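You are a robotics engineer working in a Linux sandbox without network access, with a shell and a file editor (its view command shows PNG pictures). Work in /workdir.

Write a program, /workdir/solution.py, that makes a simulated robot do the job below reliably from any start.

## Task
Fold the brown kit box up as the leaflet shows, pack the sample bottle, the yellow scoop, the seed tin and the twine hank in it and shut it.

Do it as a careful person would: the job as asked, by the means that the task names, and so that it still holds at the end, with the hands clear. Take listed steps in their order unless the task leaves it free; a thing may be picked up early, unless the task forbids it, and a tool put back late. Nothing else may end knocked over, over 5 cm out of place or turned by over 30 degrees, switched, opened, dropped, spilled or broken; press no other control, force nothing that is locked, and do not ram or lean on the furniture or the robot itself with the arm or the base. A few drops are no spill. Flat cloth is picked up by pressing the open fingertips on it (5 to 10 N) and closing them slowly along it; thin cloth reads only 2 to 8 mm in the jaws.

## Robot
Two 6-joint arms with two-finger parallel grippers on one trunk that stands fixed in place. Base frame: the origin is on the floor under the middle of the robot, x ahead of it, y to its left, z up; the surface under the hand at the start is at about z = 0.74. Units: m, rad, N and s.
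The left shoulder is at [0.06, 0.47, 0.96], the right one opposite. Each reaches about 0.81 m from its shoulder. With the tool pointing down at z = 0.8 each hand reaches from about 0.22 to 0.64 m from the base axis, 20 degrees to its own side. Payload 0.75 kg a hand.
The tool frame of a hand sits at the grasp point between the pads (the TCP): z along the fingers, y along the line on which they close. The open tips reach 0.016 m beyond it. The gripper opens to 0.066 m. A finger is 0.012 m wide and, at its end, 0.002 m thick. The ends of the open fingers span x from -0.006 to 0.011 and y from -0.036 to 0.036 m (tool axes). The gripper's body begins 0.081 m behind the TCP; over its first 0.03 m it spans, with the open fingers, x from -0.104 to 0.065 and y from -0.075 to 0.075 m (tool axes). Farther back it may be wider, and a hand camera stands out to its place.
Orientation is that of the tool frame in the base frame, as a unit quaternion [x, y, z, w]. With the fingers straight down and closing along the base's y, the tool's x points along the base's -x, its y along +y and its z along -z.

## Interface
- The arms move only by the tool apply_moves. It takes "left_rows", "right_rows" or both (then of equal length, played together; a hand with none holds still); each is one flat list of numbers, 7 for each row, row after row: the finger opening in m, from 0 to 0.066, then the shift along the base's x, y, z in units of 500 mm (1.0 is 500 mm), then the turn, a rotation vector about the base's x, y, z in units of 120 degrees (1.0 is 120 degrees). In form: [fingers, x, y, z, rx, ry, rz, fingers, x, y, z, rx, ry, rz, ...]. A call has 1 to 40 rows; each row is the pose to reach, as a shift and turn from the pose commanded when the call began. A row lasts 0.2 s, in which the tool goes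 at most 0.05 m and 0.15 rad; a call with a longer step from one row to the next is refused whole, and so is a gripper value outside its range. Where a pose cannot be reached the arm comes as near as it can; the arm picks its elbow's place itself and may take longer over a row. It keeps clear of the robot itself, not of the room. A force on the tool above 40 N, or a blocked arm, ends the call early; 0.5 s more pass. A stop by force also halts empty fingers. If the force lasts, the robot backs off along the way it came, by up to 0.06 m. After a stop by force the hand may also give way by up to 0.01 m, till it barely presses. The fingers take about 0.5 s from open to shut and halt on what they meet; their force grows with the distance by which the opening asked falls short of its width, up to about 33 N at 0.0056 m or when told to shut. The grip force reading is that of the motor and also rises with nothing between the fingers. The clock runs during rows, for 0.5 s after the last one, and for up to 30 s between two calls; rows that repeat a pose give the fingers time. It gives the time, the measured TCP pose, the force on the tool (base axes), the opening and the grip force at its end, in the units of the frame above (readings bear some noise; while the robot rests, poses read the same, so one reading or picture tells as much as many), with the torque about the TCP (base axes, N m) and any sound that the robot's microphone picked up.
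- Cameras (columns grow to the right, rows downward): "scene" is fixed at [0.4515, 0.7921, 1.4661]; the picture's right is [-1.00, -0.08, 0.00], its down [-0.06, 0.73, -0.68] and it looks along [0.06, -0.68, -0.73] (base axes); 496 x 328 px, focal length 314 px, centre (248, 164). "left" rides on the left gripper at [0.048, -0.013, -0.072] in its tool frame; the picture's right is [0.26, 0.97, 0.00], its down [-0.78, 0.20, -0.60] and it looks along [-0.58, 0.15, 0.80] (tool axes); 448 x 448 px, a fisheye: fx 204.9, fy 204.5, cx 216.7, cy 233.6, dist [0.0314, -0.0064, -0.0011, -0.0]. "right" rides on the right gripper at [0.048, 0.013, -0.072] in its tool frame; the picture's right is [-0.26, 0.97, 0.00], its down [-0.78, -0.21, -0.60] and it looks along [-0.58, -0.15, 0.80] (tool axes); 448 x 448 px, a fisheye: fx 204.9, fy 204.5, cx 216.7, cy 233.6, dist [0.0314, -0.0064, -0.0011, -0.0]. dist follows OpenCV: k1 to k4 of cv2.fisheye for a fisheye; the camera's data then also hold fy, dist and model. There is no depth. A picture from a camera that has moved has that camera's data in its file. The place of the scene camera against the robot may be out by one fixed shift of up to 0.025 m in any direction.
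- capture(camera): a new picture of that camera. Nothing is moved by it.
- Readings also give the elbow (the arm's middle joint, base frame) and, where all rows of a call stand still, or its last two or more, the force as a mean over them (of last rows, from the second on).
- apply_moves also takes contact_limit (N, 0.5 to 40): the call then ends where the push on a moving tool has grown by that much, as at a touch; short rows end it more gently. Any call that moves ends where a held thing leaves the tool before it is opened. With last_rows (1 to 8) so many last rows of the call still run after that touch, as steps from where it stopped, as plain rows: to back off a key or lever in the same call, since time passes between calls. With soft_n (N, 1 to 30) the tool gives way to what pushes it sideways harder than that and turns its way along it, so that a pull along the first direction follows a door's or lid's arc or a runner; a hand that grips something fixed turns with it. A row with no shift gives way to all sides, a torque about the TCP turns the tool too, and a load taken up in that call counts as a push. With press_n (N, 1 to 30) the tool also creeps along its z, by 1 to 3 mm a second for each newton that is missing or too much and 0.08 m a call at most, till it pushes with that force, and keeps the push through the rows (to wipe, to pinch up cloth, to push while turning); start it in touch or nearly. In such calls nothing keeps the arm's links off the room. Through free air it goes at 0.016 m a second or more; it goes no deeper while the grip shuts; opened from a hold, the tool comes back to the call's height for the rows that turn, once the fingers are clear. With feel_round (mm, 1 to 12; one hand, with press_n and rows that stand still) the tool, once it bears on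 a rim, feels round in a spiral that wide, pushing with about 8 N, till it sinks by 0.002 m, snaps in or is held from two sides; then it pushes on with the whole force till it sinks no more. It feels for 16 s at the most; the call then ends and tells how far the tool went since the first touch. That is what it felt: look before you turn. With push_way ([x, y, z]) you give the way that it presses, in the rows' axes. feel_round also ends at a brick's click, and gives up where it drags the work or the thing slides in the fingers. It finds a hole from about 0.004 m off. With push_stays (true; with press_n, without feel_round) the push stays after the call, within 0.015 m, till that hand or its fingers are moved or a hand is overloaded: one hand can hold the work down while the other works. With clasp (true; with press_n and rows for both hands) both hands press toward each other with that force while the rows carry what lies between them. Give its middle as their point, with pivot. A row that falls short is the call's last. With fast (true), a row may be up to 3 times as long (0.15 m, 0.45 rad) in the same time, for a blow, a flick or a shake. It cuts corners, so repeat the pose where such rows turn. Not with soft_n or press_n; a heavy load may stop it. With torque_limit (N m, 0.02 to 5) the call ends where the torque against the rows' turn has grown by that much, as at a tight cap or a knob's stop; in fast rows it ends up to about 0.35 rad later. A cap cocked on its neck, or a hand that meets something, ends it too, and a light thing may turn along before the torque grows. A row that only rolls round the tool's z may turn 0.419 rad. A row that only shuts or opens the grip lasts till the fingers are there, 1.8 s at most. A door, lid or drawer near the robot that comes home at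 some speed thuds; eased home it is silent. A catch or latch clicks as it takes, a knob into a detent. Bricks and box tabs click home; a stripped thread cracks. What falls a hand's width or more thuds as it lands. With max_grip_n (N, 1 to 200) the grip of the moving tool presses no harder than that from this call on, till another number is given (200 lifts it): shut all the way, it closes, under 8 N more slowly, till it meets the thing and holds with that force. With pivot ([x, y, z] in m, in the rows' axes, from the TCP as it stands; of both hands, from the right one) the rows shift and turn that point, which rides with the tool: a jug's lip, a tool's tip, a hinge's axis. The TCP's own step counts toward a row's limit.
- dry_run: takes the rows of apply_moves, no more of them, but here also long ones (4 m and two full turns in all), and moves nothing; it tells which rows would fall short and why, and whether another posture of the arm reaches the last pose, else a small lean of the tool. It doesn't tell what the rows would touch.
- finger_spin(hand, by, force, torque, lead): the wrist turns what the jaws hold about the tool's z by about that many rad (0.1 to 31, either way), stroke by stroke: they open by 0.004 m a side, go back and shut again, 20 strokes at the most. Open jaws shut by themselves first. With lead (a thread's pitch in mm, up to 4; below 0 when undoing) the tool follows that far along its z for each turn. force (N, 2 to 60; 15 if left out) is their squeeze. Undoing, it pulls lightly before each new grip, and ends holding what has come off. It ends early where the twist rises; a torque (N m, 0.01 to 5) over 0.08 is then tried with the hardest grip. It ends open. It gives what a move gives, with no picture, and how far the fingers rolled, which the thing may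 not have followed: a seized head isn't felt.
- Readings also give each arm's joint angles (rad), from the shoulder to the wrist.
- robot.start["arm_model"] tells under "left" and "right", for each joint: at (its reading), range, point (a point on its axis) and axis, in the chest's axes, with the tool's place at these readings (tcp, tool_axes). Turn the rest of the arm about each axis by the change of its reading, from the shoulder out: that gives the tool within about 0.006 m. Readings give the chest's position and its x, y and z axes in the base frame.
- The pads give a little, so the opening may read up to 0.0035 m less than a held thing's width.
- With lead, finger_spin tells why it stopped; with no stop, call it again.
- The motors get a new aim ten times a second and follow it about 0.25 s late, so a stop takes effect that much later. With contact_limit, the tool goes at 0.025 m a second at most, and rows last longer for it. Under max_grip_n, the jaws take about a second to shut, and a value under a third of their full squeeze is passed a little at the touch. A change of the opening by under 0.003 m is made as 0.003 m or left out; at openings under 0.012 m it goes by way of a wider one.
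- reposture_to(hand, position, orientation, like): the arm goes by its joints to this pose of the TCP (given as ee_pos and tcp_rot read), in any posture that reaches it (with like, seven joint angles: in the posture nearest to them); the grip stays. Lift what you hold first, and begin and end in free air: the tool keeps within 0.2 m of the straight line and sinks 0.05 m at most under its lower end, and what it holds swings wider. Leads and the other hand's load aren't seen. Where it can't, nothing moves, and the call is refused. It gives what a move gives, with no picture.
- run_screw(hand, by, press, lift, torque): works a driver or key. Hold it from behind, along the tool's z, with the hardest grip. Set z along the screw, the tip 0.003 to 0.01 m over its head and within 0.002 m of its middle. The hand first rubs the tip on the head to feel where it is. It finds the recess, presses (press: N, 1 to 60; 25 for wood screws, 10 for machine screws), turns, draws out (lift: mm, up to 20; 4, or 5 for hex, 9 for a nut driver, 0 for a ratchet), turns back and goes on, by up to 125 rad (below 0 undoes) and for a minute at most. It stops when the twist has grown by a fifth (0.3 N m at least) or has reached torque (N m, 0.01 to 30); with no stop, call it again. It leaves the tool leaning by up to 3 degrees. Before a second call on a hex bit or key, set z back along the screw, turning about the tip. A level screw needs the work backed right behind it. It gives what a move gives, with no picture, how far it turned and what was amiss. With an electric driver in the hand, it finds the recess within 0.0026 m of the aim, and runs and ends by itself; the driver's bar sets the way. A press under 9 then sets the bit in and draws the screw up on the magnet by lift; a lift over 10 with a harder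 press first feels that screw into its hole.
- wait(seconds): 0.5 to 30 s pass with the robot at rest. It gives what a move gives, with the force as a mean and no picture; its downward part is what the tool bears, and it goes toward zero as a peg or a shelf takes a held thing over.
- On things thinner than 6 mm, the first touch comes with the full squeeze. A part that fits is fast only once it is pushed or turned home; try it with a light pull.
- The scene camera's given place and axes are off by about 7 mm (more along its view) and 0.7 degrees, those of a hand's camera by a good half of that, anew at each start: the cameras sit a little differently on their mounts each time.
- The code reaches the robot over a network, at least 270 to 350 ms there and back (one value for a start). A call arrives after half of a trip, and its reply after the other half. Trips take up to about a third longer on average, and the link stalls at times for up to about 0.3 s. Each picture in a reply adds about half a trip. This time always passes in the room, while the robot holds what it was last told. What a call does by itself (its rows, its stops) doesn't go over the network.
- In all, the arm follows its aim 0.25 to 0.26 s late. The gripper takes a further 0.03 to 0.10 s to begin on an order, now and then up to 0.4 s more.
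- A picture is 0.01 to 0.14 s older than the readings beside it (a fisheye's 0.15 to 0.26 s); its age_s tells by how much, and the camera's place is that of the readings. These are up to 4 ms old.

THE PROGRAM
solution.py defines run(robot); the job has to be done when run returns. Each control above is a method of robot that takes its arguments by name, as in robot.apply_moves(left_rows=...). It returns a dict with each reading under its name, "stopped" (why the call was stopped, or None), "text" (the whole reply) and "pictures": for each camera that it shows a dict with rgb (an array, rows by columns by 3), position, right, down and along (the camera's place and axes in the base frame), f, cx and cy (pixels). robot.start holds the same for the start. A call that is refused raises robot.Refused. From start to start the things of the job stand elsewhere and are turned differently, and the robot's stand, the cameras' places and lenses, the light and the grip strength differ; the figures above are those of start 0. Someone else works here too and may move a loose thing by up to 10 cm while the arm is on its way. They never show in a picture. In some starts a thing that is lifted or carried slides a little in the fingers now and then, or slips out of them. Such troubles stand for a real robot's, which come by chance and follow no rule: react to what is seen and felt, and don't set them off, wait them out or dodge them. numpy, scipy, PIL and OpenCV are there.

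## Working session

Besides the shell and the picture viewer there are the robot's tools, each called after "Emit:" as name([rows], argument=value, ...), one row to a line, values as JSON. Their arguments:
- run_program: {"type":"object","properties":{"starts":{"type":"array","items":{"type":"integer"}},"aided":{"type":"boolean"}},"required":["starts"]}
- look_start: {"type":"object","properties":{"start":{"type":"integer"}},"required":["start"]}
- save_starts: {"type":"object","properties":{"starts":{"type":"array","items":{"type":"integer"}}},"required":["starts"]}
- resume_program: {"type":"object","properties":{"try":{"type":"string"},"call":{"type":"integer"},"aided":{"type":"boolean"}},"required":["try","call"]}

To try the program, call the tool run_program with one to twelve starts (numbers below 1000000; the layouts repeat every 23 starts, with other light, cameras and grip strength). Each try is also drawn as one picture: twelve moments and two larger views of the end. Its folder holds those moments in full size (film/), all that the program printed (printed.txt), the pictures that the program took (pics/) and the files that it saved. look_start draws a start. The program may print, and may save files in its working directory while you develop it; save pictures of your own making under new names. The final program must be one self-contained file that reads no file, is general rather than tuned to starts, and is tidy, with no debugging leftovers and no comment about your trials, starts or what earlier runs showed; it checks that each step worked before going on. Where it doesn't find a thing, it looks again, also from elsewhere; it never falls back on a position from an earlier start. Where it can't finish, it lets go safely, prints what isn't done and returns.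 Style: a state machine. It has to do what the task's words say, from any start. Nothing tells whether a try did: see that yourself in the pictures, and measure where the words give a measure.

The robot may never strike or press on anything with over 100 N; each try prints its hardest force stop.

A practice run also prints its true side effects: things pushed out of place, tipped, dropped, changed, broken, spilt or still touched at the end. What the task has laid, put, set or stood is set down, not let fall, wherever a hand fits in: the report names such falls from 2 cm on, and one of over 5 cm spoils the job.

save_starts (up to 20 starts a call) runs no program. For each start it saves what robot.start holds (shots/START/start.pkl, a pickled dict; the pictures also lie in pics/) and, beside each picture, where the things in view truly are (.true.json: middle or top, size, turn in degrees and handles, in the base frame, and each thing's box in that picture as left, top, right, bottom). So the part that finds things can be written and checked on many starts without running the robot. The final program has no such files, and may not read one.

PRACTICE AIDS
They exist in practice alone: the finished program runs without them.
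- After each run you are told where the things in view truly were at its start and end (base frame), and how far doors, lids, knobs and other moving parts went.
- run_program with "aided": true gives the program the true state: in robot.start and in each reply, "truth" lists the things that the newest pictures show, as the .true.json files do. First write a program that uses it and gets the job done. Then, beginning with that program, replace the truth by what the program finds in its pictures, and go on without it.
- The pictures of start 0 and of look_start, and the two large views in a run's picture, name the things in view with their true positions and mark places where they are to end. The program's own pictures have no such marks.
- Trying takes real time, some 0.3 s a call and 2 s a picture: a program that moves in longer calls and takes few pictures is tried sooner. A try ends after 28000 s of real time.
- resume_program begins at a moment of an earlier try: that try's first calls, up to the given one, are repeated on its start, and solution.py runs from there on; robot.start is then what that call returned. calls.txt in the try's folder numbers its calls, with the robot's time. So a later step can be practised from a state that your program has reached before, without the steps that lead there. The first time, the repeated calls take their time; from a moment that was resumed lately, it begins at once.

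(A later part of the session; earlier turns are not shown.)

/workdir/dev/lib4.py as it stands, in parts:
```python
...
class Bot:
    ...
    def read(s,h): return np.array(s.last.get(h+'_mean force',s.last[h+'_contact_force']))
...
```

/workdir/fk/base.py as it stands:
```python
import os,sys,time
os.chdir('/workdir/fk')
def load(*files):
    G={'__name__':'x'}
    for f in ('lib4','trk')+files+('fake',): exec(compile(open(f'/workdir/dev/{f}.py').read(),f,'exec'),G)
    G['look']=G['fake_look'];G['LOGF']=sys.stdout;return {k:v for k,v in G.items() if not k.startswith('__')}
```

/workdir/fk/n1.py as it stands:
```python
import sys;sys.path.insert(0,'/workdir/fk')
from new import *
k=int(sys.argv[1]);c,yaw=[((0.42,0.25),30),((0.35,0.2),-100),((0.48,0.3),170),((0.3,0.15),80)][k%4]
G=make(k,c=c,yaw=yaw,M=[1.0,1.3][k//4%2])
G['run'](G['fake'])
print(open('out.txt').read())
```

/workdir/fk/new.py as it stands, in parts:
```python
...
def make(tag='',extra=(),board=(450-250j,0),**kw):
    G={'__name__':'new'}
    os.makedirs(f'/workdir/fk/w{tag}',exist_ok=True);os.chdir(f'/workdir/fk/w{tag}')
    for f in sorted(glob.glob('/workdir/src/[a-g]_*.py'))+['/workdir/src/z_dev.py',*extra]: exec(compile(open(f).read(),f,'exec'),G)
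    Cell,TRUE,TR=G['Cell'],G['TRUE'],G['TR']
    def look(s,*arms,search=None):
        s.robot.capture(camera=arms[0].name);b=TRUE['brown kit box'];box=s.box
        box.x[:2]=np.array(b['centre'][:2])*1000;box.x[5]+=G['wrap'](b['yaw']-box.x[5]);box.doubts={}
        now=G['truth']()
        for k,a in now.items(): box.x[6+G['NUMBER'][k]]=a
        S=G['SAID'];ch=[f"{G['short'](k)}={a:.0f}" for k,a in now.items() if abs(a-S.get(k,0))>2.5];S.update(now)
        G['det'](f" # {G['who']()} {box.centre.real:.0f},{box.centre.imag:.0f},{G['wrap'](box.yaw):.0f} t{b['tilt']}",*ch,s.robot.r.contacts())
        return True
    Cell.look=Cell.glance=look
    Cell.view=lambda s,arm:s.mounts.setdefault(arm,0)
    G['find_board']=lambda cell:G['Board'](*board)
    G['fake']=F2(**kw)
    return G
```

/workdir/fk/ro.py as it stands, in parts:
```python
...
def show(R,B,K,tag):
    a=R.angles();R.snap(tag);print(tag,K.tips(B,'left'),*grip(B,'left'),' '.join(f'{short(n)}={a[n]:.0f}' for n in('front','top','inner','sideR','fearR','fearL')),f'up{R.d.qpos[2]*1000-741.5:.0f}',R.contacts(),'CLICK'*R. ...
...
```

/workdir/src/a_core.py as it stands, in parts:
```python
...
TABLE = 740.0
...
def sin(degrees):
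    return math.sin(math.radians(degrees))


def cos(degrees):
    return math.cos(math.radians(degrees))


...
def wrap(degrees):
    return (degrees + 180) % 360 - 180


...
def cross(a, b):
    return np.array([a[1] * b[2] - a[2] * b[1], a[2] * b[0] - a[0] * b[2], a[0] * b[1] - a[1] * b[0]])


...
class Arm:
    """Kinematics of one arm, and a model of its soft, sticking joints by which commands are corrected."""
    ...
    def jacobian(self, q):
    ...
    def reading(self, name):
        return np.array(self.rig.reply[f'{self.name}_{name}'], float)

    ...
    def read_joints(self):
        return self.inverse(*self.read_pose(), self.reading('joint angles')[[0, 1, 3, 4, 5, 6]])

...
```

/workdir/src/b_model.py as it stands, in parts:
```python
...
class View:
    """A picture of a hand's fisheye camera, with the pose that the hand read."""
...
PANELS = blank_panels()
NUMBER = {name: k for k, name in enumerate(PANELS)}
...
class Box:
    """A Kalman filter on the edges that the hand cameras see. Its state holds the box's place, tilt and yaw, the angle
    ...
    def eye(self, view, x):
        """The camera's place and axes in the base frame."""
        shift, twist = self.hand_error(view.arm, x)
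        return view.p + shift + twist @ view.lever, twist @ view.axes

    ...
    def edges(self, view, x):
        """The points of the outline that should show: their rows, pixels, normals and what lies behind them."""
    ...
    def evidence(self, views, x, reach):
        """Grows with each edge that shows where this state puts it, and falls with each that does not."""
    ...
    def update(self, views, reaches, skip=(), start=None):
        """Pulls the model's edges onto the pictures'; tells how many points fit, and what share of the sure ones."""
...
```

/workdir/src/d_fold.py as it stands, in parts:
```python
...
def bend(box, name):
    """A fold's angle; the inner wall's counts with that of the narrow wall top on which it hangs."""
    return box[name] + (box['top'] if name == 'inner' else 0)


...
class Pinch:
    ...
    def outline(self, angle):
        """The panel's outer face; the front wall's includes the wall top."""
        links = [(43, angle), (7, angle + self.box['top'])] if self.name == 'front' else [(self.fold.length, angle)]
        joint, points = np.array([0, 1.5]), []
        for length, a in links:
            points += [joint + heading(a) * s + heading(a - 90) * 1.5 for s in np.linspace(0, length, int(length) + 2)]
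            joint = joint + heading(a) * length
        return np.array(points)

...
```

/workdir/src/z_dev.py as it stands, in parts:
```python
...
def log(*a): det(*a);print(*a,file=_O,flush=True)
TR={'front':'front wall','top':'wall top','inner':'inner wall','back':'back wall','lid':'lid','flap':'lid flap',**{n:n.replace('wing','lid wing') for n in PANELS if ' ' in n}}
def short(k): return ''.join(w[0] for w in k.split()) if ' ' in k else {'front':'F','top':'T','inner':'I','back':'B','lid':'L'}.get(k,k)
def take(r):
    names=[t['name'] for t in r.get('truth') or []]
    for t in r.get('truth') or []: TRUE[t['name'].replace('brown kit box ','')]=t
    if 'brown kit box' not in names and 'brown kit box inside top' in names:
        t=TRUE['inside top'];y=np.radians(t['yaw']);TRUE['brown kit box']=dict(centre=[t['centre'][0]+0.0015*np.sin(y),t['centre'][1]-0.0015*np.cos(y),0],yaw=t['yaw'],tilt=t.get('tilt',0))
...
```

```bash
cd /workdir; for s in 0 3 17 9; do echo "== $s"; cut -c1-110 runs/067_start$s/out.txt | tail -52; done
```

```text
== 0
fold_up left side psi161 r379 c4 t3+50 ls=37 
drag  c27 t53+10 
fold_up left side psi163 r365 c32 t63+24 ls=61(+26) 
carry  c45 t87+11 
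press_flat left side psi117 r407 c50 t98+23 
press_flat left side psi120 r430 c61 t121+25 ls=70(+22) 
carry  c72 t146+13 
fold_up right side psi90 r474 c77 t159+94 
fold_up right side psi95 r480 c134 t253+65 rs=40(+55) 
press_flat right side psi93 r480 c171 t319+7 TROUBLE the box does not show where it should
RECOVER the box does not show where it should
survey  c176 t329+3 
carry  c178 t331+4 TROUBLE the box does not show where it should
RECOVER the box does not show where it should
survey  c181 t339+3 
carry  c183 t342+4 TROUBLE the box does not show where it should
RECOVER the box does not show where it should
survey  c186 t349+3 
carry  c188 t351+4 TROUBLE the box does not show where it should
RECOVER the box does not show where it should
survey  c191 t358+3 
carry  c193 t361+4 TROUBLE the box does not show where it should
RECOVER the box does not show where it should
survey  c196 t368+3 
carry  c198 t371+4 TROUBLE the box does not show where it should
RECOVER the box does not show where it should
survey  c201 t378+3 
carry  c203 t381+4 TROUBLE the box does not show where it should
RECOVER the box does not show where it should
survey  c206 t388+3 
carry  c208 t390+4 TROUBLE the box does not show where it should
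RECOVER the box does not show where it should
survey  c211 t397+3 
end t407 rs=40 ls=69
== 3
Traceback (most recent call last):
  File "solution.py", line 1713, in run
    try: setup(job);job.run()
                    ~~~~~~~^^
  File "solution.py", line 1627, in run
    state = state()
  File "solution.py", line 1543, in find_things
    cell.board = find_board(cell)
                 ~~~~~~~~~~^^^^^^
  File "solution.py", line 1709, in find_board
    cell.robot.capture(camera='scene');t=TRUE['goods board'];return Board(complex(*t['centre'][:2])*1000,t['ya
                                         ~~~~^^^^^^^^^^^^^^^
KeyError: 'goods board'

end t3
== 17
Traceback (most recent call last):
  File "solution.py", line 1713, in run
    try: setup(job);job.run()
                    ~~~~~~~^^
  File "solution.py", line 1627, in run
    state = state()
  File "solution.py", line 1543, in find_things
    cell.board = find_board(cell)
                 ~~~~~~~~~~^^^^^^
  File "solution.py", line 1709, in find_board
    cell.robot.capture(camera='scene');t=TRUE['goods board'];return Board(complex(*t['centre'][:2])*1000,t['ya
                                         ~~~~^^^^^^^^^^^^^^^
KeyError: 'goods board'

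end t3
== 9
roll  c302 t652+29 F=94 T=66(+16) I=13(-21) rfe=126(-38) ls=81(-10) lfe=122(-32) TROUBLE None
RECOVER None
survey  c318 t683+5 F=54(-7) T=47(+38) I=7(-35) rfe=86 ls=72 lfe=87 
  ! stopped in row 4 (left hand): the force on the tool passed its limit at 50 N (the readings
roll  c322 t688+29 F=94 T=65 I=13(-8) rfe=127(-39) ls=81(-14) lfe=122(-32) TROUBLE None
RECOVER None
survey  c338 t720+5 F=54 T=47 I=7(+6) rfe=86 lfe=87 
  ! stopped in row 5 (left hand): the force on the tool passed its limit at 50 N (the readings
roll  c342 t725+29 F=94 T=66 I=13 rfe=127(-40) lfe=122(-32) TROUBLE None
RECOVER None
survey  c358 t757+5 F=54(-6) T=47(+18) I=7(-12) rfe=86 ls=72 lfe=87 
  ! stopped in row 4 (left hand): the force on the tool passed its limit at 48 N (the readings
roll  c362 t762+29 F=94 T=64(+12) I=13(-14) rfe=130(-42) ls=80(-13) lfe=122(-34) TROUBLE None
RECOVER None
survey  c378 t793+5 F=54(-7) T=47(+32) I=7(-29) rfe=86 lfe=87 
  ! stopped in row 4 (left hand): the force on the tool passed its limit at 50 N (the readings
roll  c382 t798+30 F=95 T=61 I=13(+4) rs=80(+4) rfe=131(-43) lfe=122(-33) TROUBLE None
RECOVER None
survey  c398 t830+5 F=55(-4) T=47 I=7(+9) rfe=86 lfe=87 
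  ! stopped in row 5 (left hand): the force on the tool passed its limit at 50 N (the readings
roll  c402 t835+29 F=95(-4) T=60(+22) I=14 rs=79 rfe=125(-39) lfe=122(-33) TROUBLE None
RECOVER None
survey  c418 t867+5 F=55(-5) T=47 I=7(+4) rs=81 rfe=86 ls=72 lfe=87 
  ! stopped in row 5 (left hand): the force on the tool passed its limit at 54 N (the readings
roll  c422 t872+28 F=96(-4) T=59(+22) I=14(-7) rfe=128(-42) ls=78(-12) lfe=122(-33) TROUBLE None
RECOVER None
survey  c438 t902+5 F=55(-6) T=47(+8) I=7 rfe=86 ls=72 lfe=87 
  ! stopped in row 5 (left hand): the force on the tool passed its limit at 49 N (the readings
roll  c442 t907+29 F=95(-4) T=61(-24) I=13(+51) rfe=126(-42) ls=79(-12) lfe=122(-33) TROUBLE None
RECOVER None
survey  c458 t939+5 F=55 T=47(-50) I=7(+51) rfe=86 ls=72(-5) lfe=87 
  ! stopped in row 5 (left hand): the force on the tool passed its limit at 48 N (the readings
roll  c462 t944+29 F=92 T=56(-5) I=24(+21) rfe=101(-14) ls=78(-9) lfe=117(-28) TROUBLE None
RECOVER None
survey  c478 t975+5 F=55 T=47(-42) I=8(+42) rfe=86 ls=72 lfe=87 
  ! stopped in row 5 (left hand): the force on the tool passed its limit at 50 N (the readings
roll  c482 t980+30 F=93(+6) T=70(-38) I=13(+29) rfe=124(-36) ls=83(-19) lfe=122(-33) TROUBLE None
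RECOVER None
survey  c498 t1013+5 F=55 T=47(-11) I=8(+12) rfe=86 ls=72(-6) lfe=87 
  ! stopped in row 5 (left hand): the force on the tool passed its limit at 48 N (the readings
roll  c502 t1017+29 F=94 T=67(-37) I=15(+68) rfe=128(-40) ls=82(-13) lfe=122(-33) TROUBLE None
RECOVER None
survey  c518 t1048+5 F=55 T=47(-12) I=8(+15) rfe=86 ls=72 lfe=87 
  ! stopped in row 5 (left hand): the force on the tool passed its limit at 54 N (the readings
roll  c522 t1053+28 F=94 T=63(+11) I=15(+10) rfe=135(-48) ls=80(-14) lfe=121(-32) TROUBLE None
RECOVER None
survey  c538 t1084+5 F=55(-7) T=47(+31) I=8(-26) rfe=86 ls=72 lfe=87 
  ! stopped in row 1 (left hand): the force on the tool passed its limit at 48 N (the readings
roll  c542 t1089+32 F=78(+10) T=91(-15) I=19 rs=92(-9) rfe=106(-18) ls=92(-22) lfe=110(-23) TROUBLE None
RECOVER None
survey  c560 t1123+5 F=55(-6) T=51(+31) I=9(-28) rs=85 rfe=86 ls=72 lfe=87 
end t1140 F=55 T=51 I=9 rs=85 rfe=86 rbe=-8 ls=72 lfe=87
```

```bash
cd /workdir && for s in 0 3 9 13 2 17; do stat -c '%n %w %y' runs/067_start$s/out.txt | cut -c1-90; done; for s in 9; do echo "== $s"; cut -c1-110 runs/067_start$s/out.txt | head -26; done; for s in 13 2; do echo "== $s"; cut -c1-110 runs/067_start$s/out.txt | sed 's/(left hand): the force on the tool passed its limit//'; done
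```

```text
runs/067_start0/out.txt 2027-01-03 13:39:22.891327365 +0000 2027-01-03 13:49:40.041138705 
runs/067_start3/out.txt 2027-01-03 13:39:45.527326349 +0000 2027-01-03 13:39:55.203325914 
runs/067_start9/out.txt 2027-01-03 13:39:22.911327364 +0000 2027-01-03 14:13:18.243687907 
runs/067_start13/out.txt 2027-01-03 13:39:45.563326347 +0000 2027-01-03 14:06:30.280896173
runs/067_start2/out.txt 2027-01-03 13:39:22.927327364 +0000 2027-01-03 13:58:55.624054699 
runs/067_start17/out.txt 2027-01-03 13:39:23.407327342 +0000 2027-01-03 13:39:37.183326723
== 9
drag  c4 t3+15 
fold_up right side psi150 r384 c9 t18+48 rs=37(+6) 
drag  c33 t66+10 
fold_up right side psi145 r363 c38 t76+25 rs=68 
press_flat right side psi147 r375 c51 t101+24 rs=72(+6) 
carry  c62 t126+14 
press_flat right side psi119 r397 c67 t140+24 
press_flat right side psi120 r408 c78 t164+26 
press_flat right side psi122 r418 c89 t190+25 
carry  c100 t215+18 
press_flat right side psi120 r400 c106 t233+27 rs=84(+15) rfe=-8 rbe=-8 
carry  c118 t260+13 
fold_up left side psi91 r470 c123 t273+51 ls=25 
fold_up left side psi94 r477 c150 t324+30 ls=72(+17) 
press_flat left side psi95 r475 c165 t355+25 
press_flat left side psi98 r474 c176 t379+26 
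carry  c187 t406+15 
hold_down  c192 t421+10 
turn_ear right front ear c198 t432+20 rfe=86 
turn_ear left front ear c205 t451+22 lfe=87 
fold_up inner psi67 r422 c212 t473+63 T=27(+16) I=6(-22) 
fold_up inner psi67 r423 c243 t536+24 T=46 
fold_up front psi72 r407 c255 t560+35 F=30 
fold_up front psi74 r410 c271 t594+24 F=46 T=43 
  ! stopped in row 5 (left hand): the force on the tool passed its limit at 55 N (the readings
roll  c282 t618+26 F=94 T=65 I=13 B=3 rfe=128(-40) ls=81(-6) lfe=122(-34) TROUBLE None
== 13
drag  c4 t3+15 
  ! stopped in row 2  at 49 N (the readings
fold_up right side psi151 r358 c9 t18+61 rs=10 TROUBLE stopped in row 2 (left hand): the force on the tool 
RECOVER stopped in row 2 (left hand): the force on the too
survey  c45 t82+5 
fold_up right side psi152 r368 c49 t86+46 rs=37(+4) 
fold_up right side psi151 r383 c72 t133+31 rs=69 
carry  c86 t164+17 
press_flat right side psi123 r390 c92 t181+23 rs=78(+24) 
carry  c103 t204+12 
fold_up left side psi92 r445 c108 t216+80 ls=38(+19) 
fold_up left side psi95 r444 c153 t296+25 ls=69 
press_flat left side psi96 r443 c166 t321+23 ls=74(+9) 
press_flat left side psi97 r443 c177 t344+24 
carry  c188 t368+12 
press_flat right side psi91 r442 c193 t380+23 
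carry  c204 t404+11 
press_flat left side psi85 r425 c209 t415+26 
carry  c222 t441+14 
hold_down  c227 t455+10 
turn_ear right front ear c233 t465+19 rfe=86 
turn_ear left front ear c240 t484+21 lfe=86 
fold_up inner psi66 r416 c247 t505+52 T=26(+22) I=3(-25) 
fold_up inner psi66 r418 c275 t557+24 T=29(+28) 
fold_up inner psi67 r417 c288 t580+24 T=40(+16) 
fold_up front psi78 r388 c302 t604+35 F=34(+34) 
roll  c319 t639+5 TROUBLE the box does not show where it should
RECOVER the box does not show where it should
survey  c325 t656+2 
carry  c327 t658+15 
hold_down  c332 t673+8 
  ! stopped in row 4  at 54 N (the readings
roll  c336 t681+29 F=95(-4) T=59(+10) B=3 ls=79 lfe=118(-30) I=14(-8) rfe=118(-31) TROUBLE None
RECOVER None
survey  c352 t713+5 F=54(-6) T=41(+9) B=-0 ls=75 lfe=86 I=9 rfe=86 
  ! stopped in row 4  at 53 N (the readings
roll  c356 t718+33 F=95(-5) T=54(-11) B=3 ls=78 lfe=117(-30) I=20(+16) rfe=117(-31) TROUBLE None
RECOVER None
survey  c372 t754+5 F=55 T=41(+6) B=0 ls=81(-8) lfe=86 I=14(-4) rfe=86 
  ! stopped in row 5  at 56 N (the readings
roll  c376 t758+31 F=93(-8) T=53(-15) lfe=114(-24) I=28(+23) rfe=111(-24) TROUBLE None
RECOVER None
survey  c392 t792+4 F=55 T=41(-32) ls=75 lfe=86 I=22(+33) rfe=86 
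roll  c396 t796+48 F=90 T=75(-22) rs=88(-5) ls=88(-7) lfe=90 I=104(-5) rfe=90 
  ! heard: click, click
roll  c418 t843+54 T=80(-34) I=98(+16) 
end t908 F=89 T=80 rs=89 ls=89 lfe=90 I=98 rfe=90
== 2
drag  c4 t4+16 
fold_up left side psi127 r405 c9 t19+46 ls=39(+42) 
  ! stopped in row 2  at 46 N (the readings
press_flat left side psi126 r408 c32 t66+15 
fold_up left side psi128 r419 c41 t81+28 ls=74(+16) 
carry  c57 t109+15 
fold_up right side psi93 r457 c64 t124+109 rs=20 
fold_up right side psi95 r463 c122 t233+28 rs=36 
fold_up right side psi100 r459 c136 t261+26 rs=60 
carry  c149 t286+12 
  ! stopped in row 5  at 40 N (the readings
press_flat left side psi83 r502 c154 t298+26 ls=81 
  ! stopped in row 6  at 44 N (the readings
press_flat left side psi85 r501 c166 t324+30 ls=84 lfe=-9 lbe=-9 
carry  c180 t354+16 
fold_up right side psi88 r481 c187 t370+21 
fold_up right side psi91 r483 c198 t391+22 rs=64 
press_flat right side psi92 r485 c209 t414+27 rs=83(+13) rbe=-4 rfe=-4 
carry  c221 t440+14 
hold_down  c226 t455+10 
turn_ear right front ear c232 t465+18 rfe=86 
turn_ear left front ear c239 t483+22 lfe=86 
fold_up inner psi67 r426 c246 t506+48 T=9(-12) I=34(+8) 
fold_up inner psi68 r430 c271 t554+22 I=44(+12) 
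fold_up front psi75 r412 c283 t576+48 F=46 ls=82 
  ! heard: click, click
  ! stopped in row 4  at 40 N (the readings
roll  c305 t625+59 F=89(-7) T=81(-26) I=98(+16) rs=89 ls=89 lfe=90 rfe=103(-19) 
end t696 F=89 T=81 I=98 rs=89 rbe=-4 ls=89 lfe=90 lbe=-9 rfe=103
```

```bash
cd /workdir && sed -n '/^carry  c62/,/^carry  c118/p' runs/067_start9/det.txt | grep -v "hover\|carry l" | cut -c1-120 | head -60
```

```text
carry  c62 t126+14 
   c71 land l 117,-0,-0 52,-0,3 e0 F22/21 g65.2/66/0
 #22 land  484,300,108 d-7,3,-1 t0 0.2s
   c73 press_flat l 74,5,20 51,5,-4 e9 F15/9 g33.3/34/0
   c74 press_flat l 70,4,10 36,4,-0 e7 F15/12 g36.1/36/0
   c75 press_flat l 72,6,22 46,6,-4 e9 F16/8 g35.9/36/0
   c76 lower l 116,0,6 50,-0,10 e3 F14/-7 g65.9/66/0
   c77 leave l 116,-0,66 50,0,66 e4 F8/-8 g65.9/66/0
 #23 leave  487,289,108 d-13,11,0 t0 rs=73(+7) 1.7s
press_flat right side psi119 r397 c67 t140+24 
   c82 land l 118,0,-0 53,1,3 e1 F22/22 g65.4/66/0
 #25 land  492,287,108 d-8,9,-0 t0 0.2s
   c84 press_flat l 76,7,19 53,7,-4 e9 F20/8 g33.1/33/0
   c85 press_flat l 72,8,9 38,8,-1 e9 F14/13 g35.2/34/0
   c86 press_flat l 73,8,19 50,8,-4 e10 F17/9 g32.7/34/1
   c87 lower l 119,3,4 54,3,8 e0 F15/-9 g65.9/66/0
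   c88 leave l 120,2,64 54,3,64 e1 F9/-9 g65.9/66/0
 #26 leave  495,275,108 d-12,19,0 t0 rs=73(+7) 1.6s
press_flat right side psi120 r408 c78 t164+26 
   c93 land l 117,1,-0 51,1,3 e1 F20/19 g65.4/66/0
 #28 land  500,271,108 d-7,15,-0 t0 0.2s
   c95 press_flat l 77,8,18 55,8,-5 e10 F12/9 g32.5/34/0
   c96 press_flat l 72,8,9 38,8,-1 e8 F15/15 g35.3/35/0
   c97 press_flat l 72,9,21 47,9,-4 e10 F17/8 g35.5/35/0
   c98 lower l 119,5,5 53,5,8 e1 F16/-6 g65.9/66/0
   c99 leave l 118,2,64 52,2,65 e2 F8/-8 g65.9/66/0
 #29 leave  502,259,108 d-13,26,-0 t0 rs=73(+7) 1.4s
press_flat right side psi122 r418 c89 t190+25 
 #30 carry  503,257,108 d-12,24,-0 t0 0.1s
 #31 carry  480,288,107 d-9,21,0 t0 0.1s
carry  c100 t215+18 
   c110 land l 52,1,1 117,0,-2 e2 F20/20 g65.4/66/0
 #33 land  483,283,106 d-6,16,-1 t0 0.1s
   c112 press_flat l 50,7,-2 74,7,23 e8 F11/8 g35.0/35/0
   c113 press_flat l 35,6,5 71,6,15 e5 F14/14 g36.5/36/5
   c114 press_flat l 33,6,2 69,6,12 e6 F32/28 g37.2/36/7
   c115 press_flat l 47,9,-2 72,9,23 e10 F17/8 g35.0/36/0
   c116 lower l 52,4,11 118,4,7 e1 F11/-8 g65.5/66/0
   c117 leave l 51,3,66 116,3,66 e2 F8/-8 g65.5/66/0
 #34 leave  483,278,106 d-11,26,-1 t0 rs=84(+15) rfe=-8 rbe=-8 1.2s
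press_flat right side psi120 r400 c106 t233+27 rs=84(+15) rfe=-8 rbe=-8 
 #35 carry  484,271,107 d-10,19,-0 t0 0.1s
 #36 carry  480,279,55 d-10,20,-1 t0 0.1s
carry  c118 t260+13 
```

```bash
cd /workdir && grep -n "def flatten" -A32 dev/g4.py | cut -c1-220
```

```text
1:def flatten(B,name,Ns=(12,18,24),h='left',N=12):
2-    S=Flap(B,name);at,out=S.at,S.out;cam=pick_cam(B,h,at,out,[(-40,30,0,66),(-40,3,30,50),(-42,3,50,30)]);K=crease(B,at,out,cam);th0=angle(B,name);t0=B.last['clock']
3-    D=min(63.3-S.outline(th0)[:,0].max(),43);travel(B,h,*K.pose(-D,58,FLAT,66)[:3]);look(B,h,'hover');K=crease(B,at,out,cam)
4-    B.move(v=0.012,**{h:[K.pose(-D,3,FLAT,66),K.pose(-D,3,FLAT,66,N=N,n=2),HOLD]});look(B,h,'down');K=crease(B,at,out,cam);tp=K.tips(B,h);d=-tp[0][0];K.o=K.o+[0,0,(tp[0][1]-3)/1000]
5-    up=[]
6-    for th in np.linspace(th0-3,135,12):
7-        t=min(FLAT+(th-th0+3)*0.9,46);G=S.gap(d,th,t);up.append((t,G,th))
8-    B.move(**{h:[K.pose(-d,3,t,G,G-2.5*min(1,(th-th0+3)/40),N=N,T=np.interp(th,[th0,135],[1,3])) for t,G,th in up]+[HOLD]});rep(B,h,K,f' d{d:.0f} 135')
9-    O=np.array([-d,3])+G0*dirn(46) if (G0:=up[-1][1]) else 0;a=(O-[0,1.5])@dirn(135);g=G0-2.5
10-    def press(th,P,n=1):
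11-        O=np.array([0,1.5])+a*dirn(th)+1.5*dirn(th-90);f=dirn((180-th)/2)*P
12-        return outer(K,O,math.degrees(math.asin((O[1]-np.interp(th,[135,145],[3,6]))/G0)),g,f[1],f[0],n=n)
13-    ths=np.linspace(135,168,len(Ns)+1)[1:]
14-    for th,P in zip(np.maximum(ths,150),Ns):
15-        ok=B.move(w=0.09,**{h:[press(th,P,4),HOLD]});rep(B,h,K,f' {th:.0f} P{P}')
16-        if not ok: break
17-    B.move(w=0.09,**{h:[press(155,9,3),press(145,6,2),K.pose(-d,3,46,G0,g,N=8,T=2,n=2)]+[K.pose(-d,3,t,G,G-1,N=8,T=1) for t,G,th in up[::-1] if th>80]+[K.pose(-d,4,5,62,n=2),K.pose(-d,60,0,62),HOLD]});look(B,h,'free')
18-    log(name,f'a{a:.0f} =',state(B),f'in {B.last["clock"]-t0:.0f}s')
19-def job(B):
20-    h='left';B.cap('scene');p,R=B.true(h);B.repost(h,np.array([0.45,0.36,0.92]),R);rep(B,h,None,'top',1);log(state(B))
21-    flatten(B,'sideR',(10,14,18,22,26));flatten(B,'sideL',(12,18,22))
```

```bash
cd /workdir && cat > dev/rp.py <<'EOF'
# replay helpers for logs of the src/ program
import pickle,glob,sys,os,numpy as np
G={'__name__':'rp'}
for f in sorted(glob.glob('/workdir/src/[a-g]_*.py')): exec(compile(open(f).read(),f,'exec'),G)
globals().update({k:v for k,v in G.items() if not k.startswith('__')})
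np.set_printoptions(precision=1,suppress=True,linewidth=200)
TR={'front':'front wall','top':'wall top','inner':'inner wall','back':'back wall','lid':'lid','flap':'lid flap',**{n:n.replace('wing','lid wing') for n in PANELS if ' ' in n}}
def short(k): return ''.join(w[0] for w in k.split()) if ' ' in k else {'front':'F','top':'T','inner':'I','back':'B','lid':'L'}.get(k,k)
class R0: pass
def load(run):
    L=pickle.load(open(f'/workdir/runs/{run}/log.pkl','rb'));T={}
    for rec in L:
        now={t['name'].replace('brown kit box ',''):t for t in rec['truth'] or []};T.update(now);rec['T']=dict(T);rec['fresh']=set(now)
        b=now.get('brown kit box');rec['box']=None
        if b: rec['box']=(b['centre'][0]*1000,b['centre'][1]*1000,b['yaw'],b.get('tilt',0))
        elif 'inside top' in now:
            t=now['inside top'];y=np.radians(t['yaw']);rec['box']=(t['centre'][0]*1000+1.5*np.sin(y),t['centre'][1]*1000-1.5*np.cos(y),t['yaw'],t.get('tilt',0))
        rec['ang']={k:T[w]['now'] for k,w in TR.items() if w in T}
    return L
def view_of(rec):
    rig=R0();rig.reply=rec['last'];arm=Arm(rig,rec['cam']);v=View(arm,rec['pic']);v.lever=v.lever+v.R@rec['mount'];return v
def true_x(rec,x):
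    x=x.copy();x[:2]=rec['box'][:2];x[2:5]=TABLE,0,0;x[5]+=wrap(rec['box'][2]-x[5])
    for k,a in rec['ang'].items(): x[6+NUMBER[k]]=a
    return x
def draw(v,box,x,scale=2,colour=(0,255,0),im=None):
    if im is None: im=cv2.resize(v.rgb[...,::-1],None,fx=scale,fy=scale,interpolation=cv2.INTER_CUBIC)
    rows,px,n,kind=box.edges(v,x)
    for p,k in zip(px,kind): cv2.circle(im,tuple(np.int32((p+0.5)*scale)),1,colour,-1)
    return im
EOF
cat > dev/he.py <<'EOF'
from rp import *
out=[]
for run in sys.argv[1:]:
    L=load(run);last={}
    for i,rec in enumerate(L):
        if not rec['box'] or rec['box'][3]>0.6 or 'x' not in rec: continue
        v=view_of(rec);b=Box();H=b.HANDS[rec['cam']];best=None
        for h0 in (last.get(rec['cam'],np.zeros(6)),np.r_[rec['x'][H][:2]+rec['box'][:2]-rec['x'][:2],rec['x'][H][2:]]):
            b.x=true_x(rec,rec['x']);b.x[H]=h0;sp=np.r_[.3,.3,.05,.05,.05,.3,[1]*len(PANELS),[8,8,8,3,3,3]*2];b.P=np.diag(sp**2)
            n,share=b.update([v],(16,10,6,4,2.5,2));ev=b.evidence([v],b.x,1.5)
            if best is None or ev>best[0]: best=ev,n,share,b.x[H].copy(),np.sqrt(np.diag(b.P))[H]
        ev,n,share,h,sd=best
        if share>0.75 and n>30:
            last[rec['cam']]=h;out.append(dict(run=run,i=i,cam=rec['cam'],q=v.arm.read_joints(),R=v.R,p=v.p,F=v.arm.reading('contact_force'),M=v.arm.reading('moment'),h=h,sd=sd,tag=rec['tag'],n=n))
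pickle.dump(out,open(f'/tmp/he_{sys.argv[1]}.pkl','wb'))
EOF
cd dev; (python he.py 067_start9 067_start0 &  python he.py 067_start13 067_start2; wait); python - <<'EOF'
import pickle,numpy as np
np.set_printoptions(precision=1,suppress=True,linewidth=200)
D=pickle.load(open('/tmp/he_067_start9.pkl','rb'))
print(len(D))
for d in D[:110]:
    if d['run']=='067_start9' and (d['i']%3==0 or d['R'][2,2]>-0.97): print(d['i'],d['cam'][0],d['tag'][:6],d['q'],f"tilt{np.degrees(np.arccos(-d['R'][2,2])):.0f} Fz{d['F'][2]:.0f}",d['h'])
EOF
```

```text
183
0 l find_t [0.5 0.2 1.7 0.  1.3 0.2] tilt1 Fz6 [2.8 0.2 0.3 3.4 0.4 1.5]
3 l hover [ 0.5  0.3  2.1 -0.   0.6 -1. ] tilt5 Fz5 [ 2.  -1.3 -0.6  2.5  1.2  0.2]
5 l lift [ 0.4  0.8  1.5  0.3  1.4 -1.3] tilt35 Fz12 [-0.6 -0.1  1.1  3.3  1.4  0.5]
6 l fold_u [ 0.6  0.4  2.1 -0.   0.5 -0.9] tilt5 Fz-7 [ 0.8 -3.6 -0.9  2.4  1.2  0.5]
8 l lift [ 0.4  0.6  1.7  0.2  1.1 -1.3] tilt22 Fz10 [-0.7 -0.9 -0.   2.6  1.4  0.9]
9 l leave [ 0.5  0.3  2.   0.   0.8 -1.1] tilt3 Fz-8 [ 1.9 -2.1 -1.4  2.6  1.2  1. ]
12 l hover [ 0.5  0.3  2.1 -0.   0.7 -1. ] tilt5 Fz4 [ 1.9 -1.3 -0.3  2.4  1.2  0.5]
15 l leave [ 0.5  0.3  2.1  0.   0.7 -1. ] tilt3 Fz-9 [ 3.2 -2.  -1.   2.6  1.1  1.1]
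18 l leave [ 0.5  0.4  1.9  0.   0.8 -1.1] tilt3 Fz-8 [ 2.2 -1.1 -0.6  2.6  1.3  0.6]
21 l hover [ 0.2  0.4  1.9  0.1  0.8 -2.7] tilt6 Fz4 [-3.9 -2.  -1.   2.2  1.8  1. ]
24 l hover [ 0.2  0.4  1.9  0.1  0.8 -2.7] tilt7 Fz5 [-2.8 -1.3 -1.   2.4  1.8  0.4]
27 l hover [ 0.3  0.4  1.8  0.1  0.8 -2.6] tilt6 Fz5 [-3.2 -1.1 -1.2  2.4  1.7  0.7]
30 l carry [0.2 0.4 1.9 0.2 0.7 0.4] tilt10 Fz4 [-4.5 -2.3 -0.9  2.1  1.9  0.6]
33 l land [0.3 0.6 1.8 0.1 0.7 0.5] tilt5 Fz20 [-4.4 -2.7  1.3  2.1  1.7  0.2]
36 l carry [ 0.3  0.6  1.6 -0.1  0.9 -0.3] tilt6 Fz-8 [ 4.3 -2.1  2.2  2.8  3.2  2.2]
39 l lift [ 0.4  0.8  1.5  0.7  1.1 -0.6] tilt37 Fz16 [-6.2 -0.5 -2.6  2.2  2.1 -0.5]
42 l lift [ 0.4  0.8  1.5  0.7  1.1 -0.6] tilt35 Fz18 [-6.   2.9 -0.   2.6  2.8 -1.5]
45 l land [ 0.6  0.7  1.5 -0.   0.9 -0. ] tilt2 Fz21 [-1.1  1.8 -0.1  2.7  0.7  0.5]
46 l lift [ 0.4  0.8  1.5  0.4  1.  -0.4] tilt17 Fz21 [-5.6  3.7  1.1  2.7  2.2 -0.6]
48 l hover [ 0.5  0.6  1.5 -0.   1.  -0.1] tilt3 Fz5 [0.5 2.9 1.4 2.4 0.8 1.1]
51 l hover [ 0.5  0.6  1.5 -0.   1.  -0.2] tilt3 Fz5 [-0.7  3.   0.9  2.4  0.9  0.7]
54 l carry [ 0.5  0.5  1.7 -0.   0.9 -0.2] tilt2 Fz1 [ 0.6  3.  -1.6  2.9  0.7 -0. ]
57 r hold_d [ 1.1  0.8  1.3  0.   0.4 -0. ] tilt38 Fz4 [ 4.6 -5.2 -5.1 -0.9  0.3 -0.9]
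63 l land [-0.   0.6  1.7  0.1  0.8 -0.6] tilt5 Fz21 [ 3.5 -4.7 -2.4  1.9  2.5  0.7]
66 l fold_u [-0.   0.6  1.7  0.1  0.8 -0.6] tilt6 Fz-5 [ 4.1 -5.2 -3.7  1.7  2.6  0.6]
68 l lift [ 0.3  0.6  1.9 -0.8  0.7  0.5] tilt29 Fz20 [ 7.  -4.2  5.3  1.3  1.6  3.7]
69 l leave [-0.   0.5  1.8  0.   0.9 -0.5] tilt3 Fz-8 [-1.7 -1.2 -1.6  1.3  1.7  0.9]
72 l lift [ 0.1  0.6  1.8 -0.3  0.7 -0.1] tilt11 Fz10 [ 0.5 -0.2  0.1  2.6 -0.1  0.7]
75 l land [ 0.1  0.6  1.8  0.1  0.7 -0.5] tilt5 Fz19 [ 1.5 -2.2 -1.2  1.2  1.9  0.3]
78 l hover [ 0.1  0.4  1.7  0.1  1.  -0.4] tilt5 Fz5 [-0.2  0.   0.8  2.2  2.1  1.2]
81 l leave [ 0.1  0.3  1.8  0.   1.  -0.3] tilt2 Fz-8 [1.  0.8 0.8 1.9 2.2 1.5]
85 l trim [ 0.   0.5  1.8  0.3  1.  -0.6] tilt17 Fz13 [-3.8  0.2 -0.9  0.5  2.3  0.2]
87 l sweep [ 0.1  0.4  1.8  0.1  1.  -0.4] tilt4 Fz5 [ 2.   0.1 -1.7  2.1  3.4  0.9]
90 l trim [ 0.   0.5  1.8  0.4  1.  -0.7] tilt17 Fz14 [-2.7 -0.2 -1.1  1.2  2.2 -0.1]
95 l trim [ 0.   0.5  1.7  0.4  1.  -0.7] tilt18 Fz13 [-1.9 -0.2 -1.1  1.3  2.5 -0.6]
96 l survey [ 0.4  0.1  1.9  0.   1.1 -0. ] tilt3 Fz0 [ 0.2 -1.3 -3.   3.1  1.   1.6]
100 l trim [ 0.   0.6  1.7  0.4  1.  -0.7] tilt18 Fz12 [-0.7 -0.6 -1.   1.   2.9 -0.5]
102 l sweep [ 0.1  0.4  1.7  0.1  1.  -0.4] tilt4 Fz5 [ 3.9 -1.6  1.8  2.7  3.2  0.8]
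105 l trim [ 0.   0.6  1.7  0.3  1.  -0.7] tilt17 Fz14 [-1.  -0.6 -1.   0.9  2.6 -0.7]
110 l trim [ 0.   0.6  1.7  0.3  1.  -0.7] tilt18 Fz14 [-0.3 -1.4 -1.5  1.2  2.7 -0.4]
111 l survey [ 0.4  0.1  1.9  0.   1.1 -0. ] tilt3 Fz-1 [ 0.7 -0.9 -1.8  3.4  1.1  1.1]
115 l trim [ 0.1  0.6  1.7  0.3  1.  -0.7] tilt17 Fz15 [ 0.6 -1.4 -1.9  1.1  2.7 -0.3]
117 l sweep [ 0.1  0.4  1.7  0.1  1.  -0.4] tilt3 Fz5 [ 3.6 -1.2  1.9  3.   3.3  1.2]
120 l trim [ 0.1  0.6  1.6  0.3  1.  -0.7] tilt17 Fz16 [-0.9 -0.1 -1.1  1.2  2.7 -0.2]
125 l trim [ 0.1  0.6  1.6  0.3  1.  -0.7] tilt17 Fz14 [-1.6  1.8  0.2  1.3  2.8 -0.5]
126 l survey [ 0.4  0.2  1.8  0.   1.1 -0. ] tilt3 Fz0 [ 0.8 -1.1 -2.   3.4  1.1  1.7]
130 l trim [ 0.   0.6  1.6  0.3  1.  -0.7] tilt17 Fz14 [-0.9 -0.7 -0.7  1.7  2.8 -0.2]
132 l sweep [ 0.1  0.5  1.6  0.1  1.  -0.4] tilt4 Fz6 [ 1.9 -0.5  1.3  2.6  2.   0.5]
135 l trim [ 0.1  0.6  1.6  0.3  1.1 -0.7] tilt17 Fz11 [-5.2  1.4 -0.5  1.7  1.8  0.6]
```

```bash
cd /workdir && sed -n '1,/^press_flat right side psi147/p' runs/067_start9/det.txt | grep -v "hover\|carry l" | cut -c1-100 | head -70
```

```text
 #0 find_things  445,302,-178 d-0,-3,-2 t0 2.7s
   c5 drag l 22,-2,46 -18,-2,46 e3 F5/5 g40.1/40/0
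 #1 drag  445,303,-178 d-0,-2,-2 t0 0.2s
   c7 drag l -21,16,3 -60,16,3 e3 F15/13 g39.3/40/0
   c8 drag l -2,14,72 -68,14,72 e1 F8/-8 g65.7/66/0
 #2 drag  482,289,-179 d-1,-2,-2 t0 0.2s
drag  c4 t3+15 
   c13 land l 148,-1,0 83,-1,3 e1 F21/20 g65.0/66/0
 #4 land  482,290,-178 d-1,-1,-1 t0 0.2s
   c15 bite l 144,0,-0 87,0,3 e1 F23/22 g58.0/58/0
   c16 bite l 144,0,0 86,0,3 e1 F25/22 g57.8/55/8
   c17 bite l 144,0,1 86,0,3 e0 F23/22 g57.6/52/17
   c18 roll_up l 139,2,17 85,2,2 e2 F29/25 g56.0/49/11
   c19 roll_up l 125,2,28 88,2,1 e5 F18/12 g45.6/45/0
 #5 lift  483,290,-178 d-4,-2,-1 t0 rs=17(-4) 0.7s
   c21 lower l 154,1,3 89,2,7 e2 F13/-7 g64.4/66/0
 #6 fold_up  488,291,-178 d-3,-0,-1 t0 0.5s
   c23 land l 146,-0,-0 82,-0,3 e1 F21/21 g63.6/66/0
 #7 land  488,291,-178 d-3,0,-1 t0 0.2s
   c25 roll_up l 141,1,7 85,1,3 e1 F32/28 g56.4/50/10
   c26 roll_up l 131,-1,20 88,-1,2 e7 F16/10 g46.9/46/0
 #8 lift  489,292,-178 d-6,-1,-0 t0 rs=47(+7) 0.5s
   c28 roll_up l 120,-2,27 87,-1,1 e5 F17/10 g41.6/43/0
   c29 roll_up l 106,-2,30 83,-1,2 e4 F22/16 g36.1/31/9
   c30 roll_up l 96,-0,30 72,0,2 e10 F28/24 g37.0/12/12
   c31 lower l 137,0,8 71,-0,11 e1 F13/-7 g65.7/66/0
   c32 leave l 136,2,67 71,2,67 e3 F8/-8 g65.7/66/0
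 #9 leave  509,292,-178 d-18,-2,-0 t0 rs=37(+6) 0.9s
fold_up right side psi150 r384 c9 t18+48 rs=37(+6) 
   c34 drag l 23,-1,44 -17,-2,44 e3 F10/5 g39.7/40/0
 #10 drag  512,294,-178 d-15,-0,-0 t0 0.1s
   c36 drag l 64,1,4 25,1,4 e6 F16/7 g39.1/40/0
   c37 drag l 73,2,74 7,1,74 e3 F8/-8 g65.9/66/0
 #11 drag  472,291,-176 d-14,-2,0 t0 0.1s
drag  c33 t66+10 
   c42 land l 143,-1,1 77,-1,4 e2 F23/23 g65.5/66/0
 #13 land  474,293,-176 d-12,-0,0 t0 rs=37(+6) 0.1s
   c44 roll_up l 122,1,5 81,1,3 e2 F23/20 g40.9/41/0
 #14 lift  475,293,-176 d-10,-0,-0 t0 rs=59 0.6s
   c46 roll_up l 118,2,12 83,2,2 e3 F18/12 g36.7/37/0
   c47 roll_up l 103,2,13 81,2,2 e4 F19/13 g24.5/25/0
   c48 roll_up l 86,2,9 80,2,3 e4 F10/8 g9.1/12/2
   c49 lower l 144,1,1 80,1,4 e1 F13/-8 g63.8/66/0
   c50 leave l 144,2,61 80,2,62 e3 F9/-9 g63.8/66/0
 #15 leave  485,292,-176 d-15,-1,-0 t0 rs=68 0.8s
fold_up right side psi145 r363 c38 t76+25 rs=68 
   c55 land l 118,-1,0 54,-1,4 e1 F23/23 g63.5/66/0
 #17 land  488,294,-176 d-12,1,-0 t0 0.2s
   c57 press_flat l 79,2,23 58,2,1 e3 F17/12 g30.0/31/0
   c58 press_flat l 76,-2,12 44,-2,2 e9 F11/10 g33.3/33/1
   c59 press_flat l 74,-1,25 50,-1,2 e6 F17/11 g32.9/33/0
   c60 lower l 119,2,6 55,2,9 e3 F14/-8 g64.2/66/0
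   c61 leave l 119,1,64 54,1,65 e3 F8/-8 g64.2/66/0
 #18 leave  499,293,-176 d-21,-1,1 t0 rs=72(+6) 1.5s
press_flat right side psi147 r375 c51 t101+24 rs=72(+6) 
```

```bash
cd /workdir/dev && cat > he2.py <<'EOF'
from rp import *
D=sum((pickle.load(open(f,'rb')) for f in glob.glob('/tmp/he_*.pkl')),[])
rig=R0();rig.reply=load('067_start0')[0]['last'];arm=Arm(rig,'left')
def skew(v): return np.array([[0,-v[2],v[1]],[v[2],0,-v[0]],[-v[1],v[0],0]])
def cols(d,model):
    J=arm.jacobian(d['q']);J=np.r_[J[:3]*np.pi/180,J[3:]];R=d['R'];C=[];P=[]
    if 'c' in model: C.append(np.eye(6));P+=[8,8,8,3,3,3]
    if 'j' in model: C.append(J);P+=[2]*6
    if 't' in model:
        lever=R@[48,-13,-72];T=np.zeros((6,6));T[:3,:3]=R;T[3:,3:]=R;T[:3,3:]=skew(lever)@R*np.pi/180;C.append(T);P+=[1,1,1,.5,.5,.5]
    if 'g' in model:
        q=d['q'];C.append(J[:,[1,2,4]]*[np.sin(q[1]),np.sin(q[1]+q[2]),np.hypot(*R[:2,2])*np.sign(np.sin(q[1]+q[2]+q[4]))]);P+=[2]*3
    if 'l' in model:
        F=d['F'];M=d['M']*1000-cross(arm.HAND*R[:,2],F);tau=arm.jacobian(d['q']).T@np.r_[F,M]/1000;C.append(J*tau);P+=[.3,.3,.3,.5,.5,1]
    return np.hstack(C),np.array(P,float)
for run in sorted({d['run'] for d in D}):
    E=[d for d in D if d['run']==run and d['cam']=='left' and d['tag'] not in('trim',)]
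    for model in('c','j','jt','jtl','jtlc'):
        A=np.array([cols(d,model)[0] for d in E]);P=cols(E[0],model)[1];y=np.array([d['h'] for d in E]);sd=np.sqrt(np.array([d['sd'] for d in E])**2+np.array([.8,.8,.5,.15,.15,.4])**2);w=1/sd
        for _ in range(4):
            x=np.linalg.lstsq(np.r_[(A*w[...,None]).reshape(-1,len(P)),np.diag(1/P)],np.r_[(y*w).ravel(),P*0],rcond=None)[0];r=y-A@x;w=1/sd/np.sqrt(1+(r/sd/2)**2)
        print(run[4:],len(E),model,np.percentile(abs(r),68,axis=0),np.percentile(abs(r),95,axis=0),np.round(x[:6],1) if model!='c' else '',np.round(x[12:18]*10,1) if model=='jtl' else '')
EOF
python he2.py
```

```text
start0 64 c [2.1 2.  1.8 0.6 0.7 0.6] [3.3 3.7 2.5 1.3 1.6 1. ]  
start0 64 j [1.9 2.  1.8 0.3 0.5 0.4] [4.6 3.5 3.1 1.1 1.5 1. ] [-1.3  0.2 -0.5  2.4  1.2  0.9] 
start0 64 jt [1.5 1.4 1.6 0.4 0.3 0.4] [4.6 2.8 3.3 1.  1.7 1. ] [-1.3  0.2 -0.8  2.2  1.4  1. ] 
start0 64 jtl [1.2 1.4 1.6 0.4 0.3 0.4] [4.7 2.8 3.2 1.1 1.6 1. ] [-1.3  0.3 -0.8  2.2  1.4  1. ] [ 0.   0.1 -0.  -3.5  1.3  0.9]
start0 64 jtlc [1.1 0.7 1.7 0.5 0.4 0.4] [4.4 1.6 2.6 1.2 1.5 0.9] [ 5.8  0.8 -0.7 -0.7 -0.3  0.9] 
start13 100 c [2.  1.4 1.3 0.5 0.8 0.5] [4.8 3.4 3.1 1.1 1.6 0.9]  
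start13 100 j [1.3 1.3 1.  0.5 0.6 0.4] [2.6 2.5 3.  1.1 1.4 0.6] [ 1.1  0.5 -0.7 -2.6  1.1  0.7] 
start13 100 jt [1.3 1.2 1.1 0.3 0.5 0.4] [2.4 2.3 3.  0.8 1.2 0.6] [ 1.   0.7 -0.9 -2.3  1.4  0.4] 
start13 100 jtl [1.3 1.2 1.  0.4 0.4 0.4] [2.6 2.3 3.1 0.8 1.2 0.6] [ 1.   0.7 -0.9 -2.3  1.4  0.4] [-0.1  0.  -0.2 -1.6 -1.4 -1.6]
start13 100 jtlc [1.2 1.  1.2 0.4 0.5 0.4] [2.6 2.1 2.9 0.8 1.2 0.6] [ 2.  -1.1  1.2 -0.1 -0.2  0.3] 
start2 80 c [2.2 2.4 1.8 0.6 0.6 0.4] [4.7 4.9 4.5 1.2 1.2 0.9]  
start2 80 j [1.8 1.5 1.7 0.5 0.4 0.4] [3.5 3.7 3.4 1.1 0.9 0.7] [ 0.7  0.1 -0.2 -2.2  0.8 -1.2] 
start2 80 jt [1.6 1.5 1.6 0.5 0.3 0.4] [3.4 3.4 3.4 1.1 0.9 0.8] [ 0.7  0.3 -0.5 -2.2  0.9 -1.2] 
start2 80 jtl [1.6 1.4 1.6 0.5 0.3 0.4] [3.1 3.3 3.4 1.1 0.9 0.8] [ 0.6  0.3 -0.6 -2.1  1.1 -1.3] [-0.4  0.1 -0.2  0.1  1.3  6.9]
start2 80 jtlc [1.6 0.7 1.6 0.5 0.3 0.4] [3.4 2.4 3.4 1.1 0.9 0.7] [ 5.   1.3  0.7 -0.4 -0.3  0.5] 
start9 103 c [2.5 1.7 1.7 0.6 0.7 0.5] [5.  4.  2.9 1.3 1.7 1.1]  
start9 103 j [2.1 2.1 1.6 0.4 0.3 0.4] [4.3 3.4 4.8 0.8 1.4 0.9] [ 1.   1.1 -2.  -2.7  2.9  3.6] 
start9 103 jt [1.8 2.  1.6 0.4 0.3 0.4] [3.8 3.3 4.2 0.8 1.3 0.8] [ 1.   0.8 -1.6 -2.6  2.7  3.2] 
start9 103 jtl [1.8 1.9 1.6 0.4 0.3 0.4] [4.  3.4 3.4 0.8 1.3 0.8] [ 1.   0.8 -1.6 -2.6  2.8  3.3] [-0.6  0.2 -0.3 -5.6 -0.4 -2.8]
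start9 103 jtlc [1.8 1.6 1.5 0.4 0.3 0.4] [4.7 3.4 2.6 0.7 1.4 0.8] [ 3.3 -3.  -1.8  0.2  0.3  1.4] 
```

```bash
cd /workdir/dev && cat > show.py <<'EOF'
# show.py run:i ... : pictures with the tracker's state (red) and the truth (green)
from rp import *
ims=[];C={}
for a in sys.argv[1:]:
    run,i=a.split(':');L=C.setdefault(run,None) or load(run);C[run]=L;rec=L[int(i)];v=view_of(rec);b=Box();x=rec['x']
    im=draw(v,b,x,1.5,(0,0,255));xt=x.copy()
    for k,t in rec['ang'].items(): xt[6+NUMBER[k]]=t
    im=draw(v,b,xt,1.5,(0,255,0),im);cv2.putText(im,a[4:]+' '+rec['tag'],(5,20),0,0.6,(255,255,255),2);ims.append(im[40:560,60:620])
while len(ims)%2: ims.append(ims[0]*0)
cv2.imwrite('/workdir/v/a.png',np.vstack([np.hstack(ims[i:i+2]) for i in range(0,len(ims),2)]))
EOF
cd ..; grep -h "^ #.*[rl]s=[0-9]*([+-][1-9][0-9])" runs/067_start0/det.txt | head -8; echo; grep -h "^ #.*[rl]s=[0-9]*([+-][1-9][0-9])" runs/067_start2/det.txt | head -8;echo; grep -h "^ #.*[rl]s=[0-9]*([+-][1-9][0-9])" runs/067_start13/det.txt | head -8
```

```text
 #13 leave  471,249,-16 d-26,1,-1 t0 ls=61(+26) 0.6s
 #14 carry  475,247,-16 d-22,-1,-1 t0 ls=61(+21) 0.2s
 #15 carry  459,246,23 d-16,-12,-1 t0 ls=61(+18) 0.2s
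 #16 hover  463,249,24 d-12,-9,-0 t0 ls=61(+13) 0.2s
 #21 leave  511,271,26 d-24,-12,1 t0 ls=70(+22) 1.4s
 #22 carry  514,271,25 d-21,-12,-0 t0 ls=70(+17) 0.2s
 #23 carry  491,264,75 d-11,-15,-1 t0 ls=70(+15) 0.1s
 #24 hover  493,269,76 d-9,-10,-0 t0 ls=70(+13) 0.2s

 #9 leave  482,272,19 d-30,-19,0 t0 ls=39(+42) 0.7s
 #10 hover  489,276,20 d-23,-15,1 t0 ls=39(+33) 0.4s
 #11 land  494,280,21 d-18,-11,2 t0 ls=39(+30) 0.7s
 #16 leave  513,291,22 d-22,-14,1 t0 ls=74(+16) 0.7s
 #17 carry  517,293,22 d-18,-12,1 t0 ls=74(+13) 0.2s
 #43 carry  449,152,75 d2,6,0 t0 ls=74(+16) 0.2s
 #44 carry  473,191,51 d-0,3,-0 t0 ls=73(+18) 0.2s
 #61 leave  452,158,66 d4,8,-1 t0 rs=83(+13) rfe=-4 rbe=-4 1.2s

 #30 leave  481,301,112 d-8,19,1 t0 rs=78(+24) 1.1s
 #31 carry  481,300,112 d-8,18,1 t0 rs=78(+23) 0.2s
 #32 carry  482,302,59 d2,7,3 t0 rs=78(+13) 0.1s
 #33 hover  478,301,57 d-2,6,1 t0 rs=78(+12) 0.2s
 #34 land  478,300,57 d-2,5,1 t0 rs=78(+12) 0.1s
 #35 land  479,301,57 d-1,4,1 t0 rs=78(+13) 0.1s
 #36 lift  481,304,57 d-1,1,2 t0 rs=78(+13) 0.5s
 #37 fold_up  481,306,57 d-3,2,1 t0 rs=78(+13) 0.4s
```

```bash
cd /workdir/dev && python show.py 067_start0:13 067_start2:9 067_start13:30 067_start2:61
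```

```text
(no output)
```

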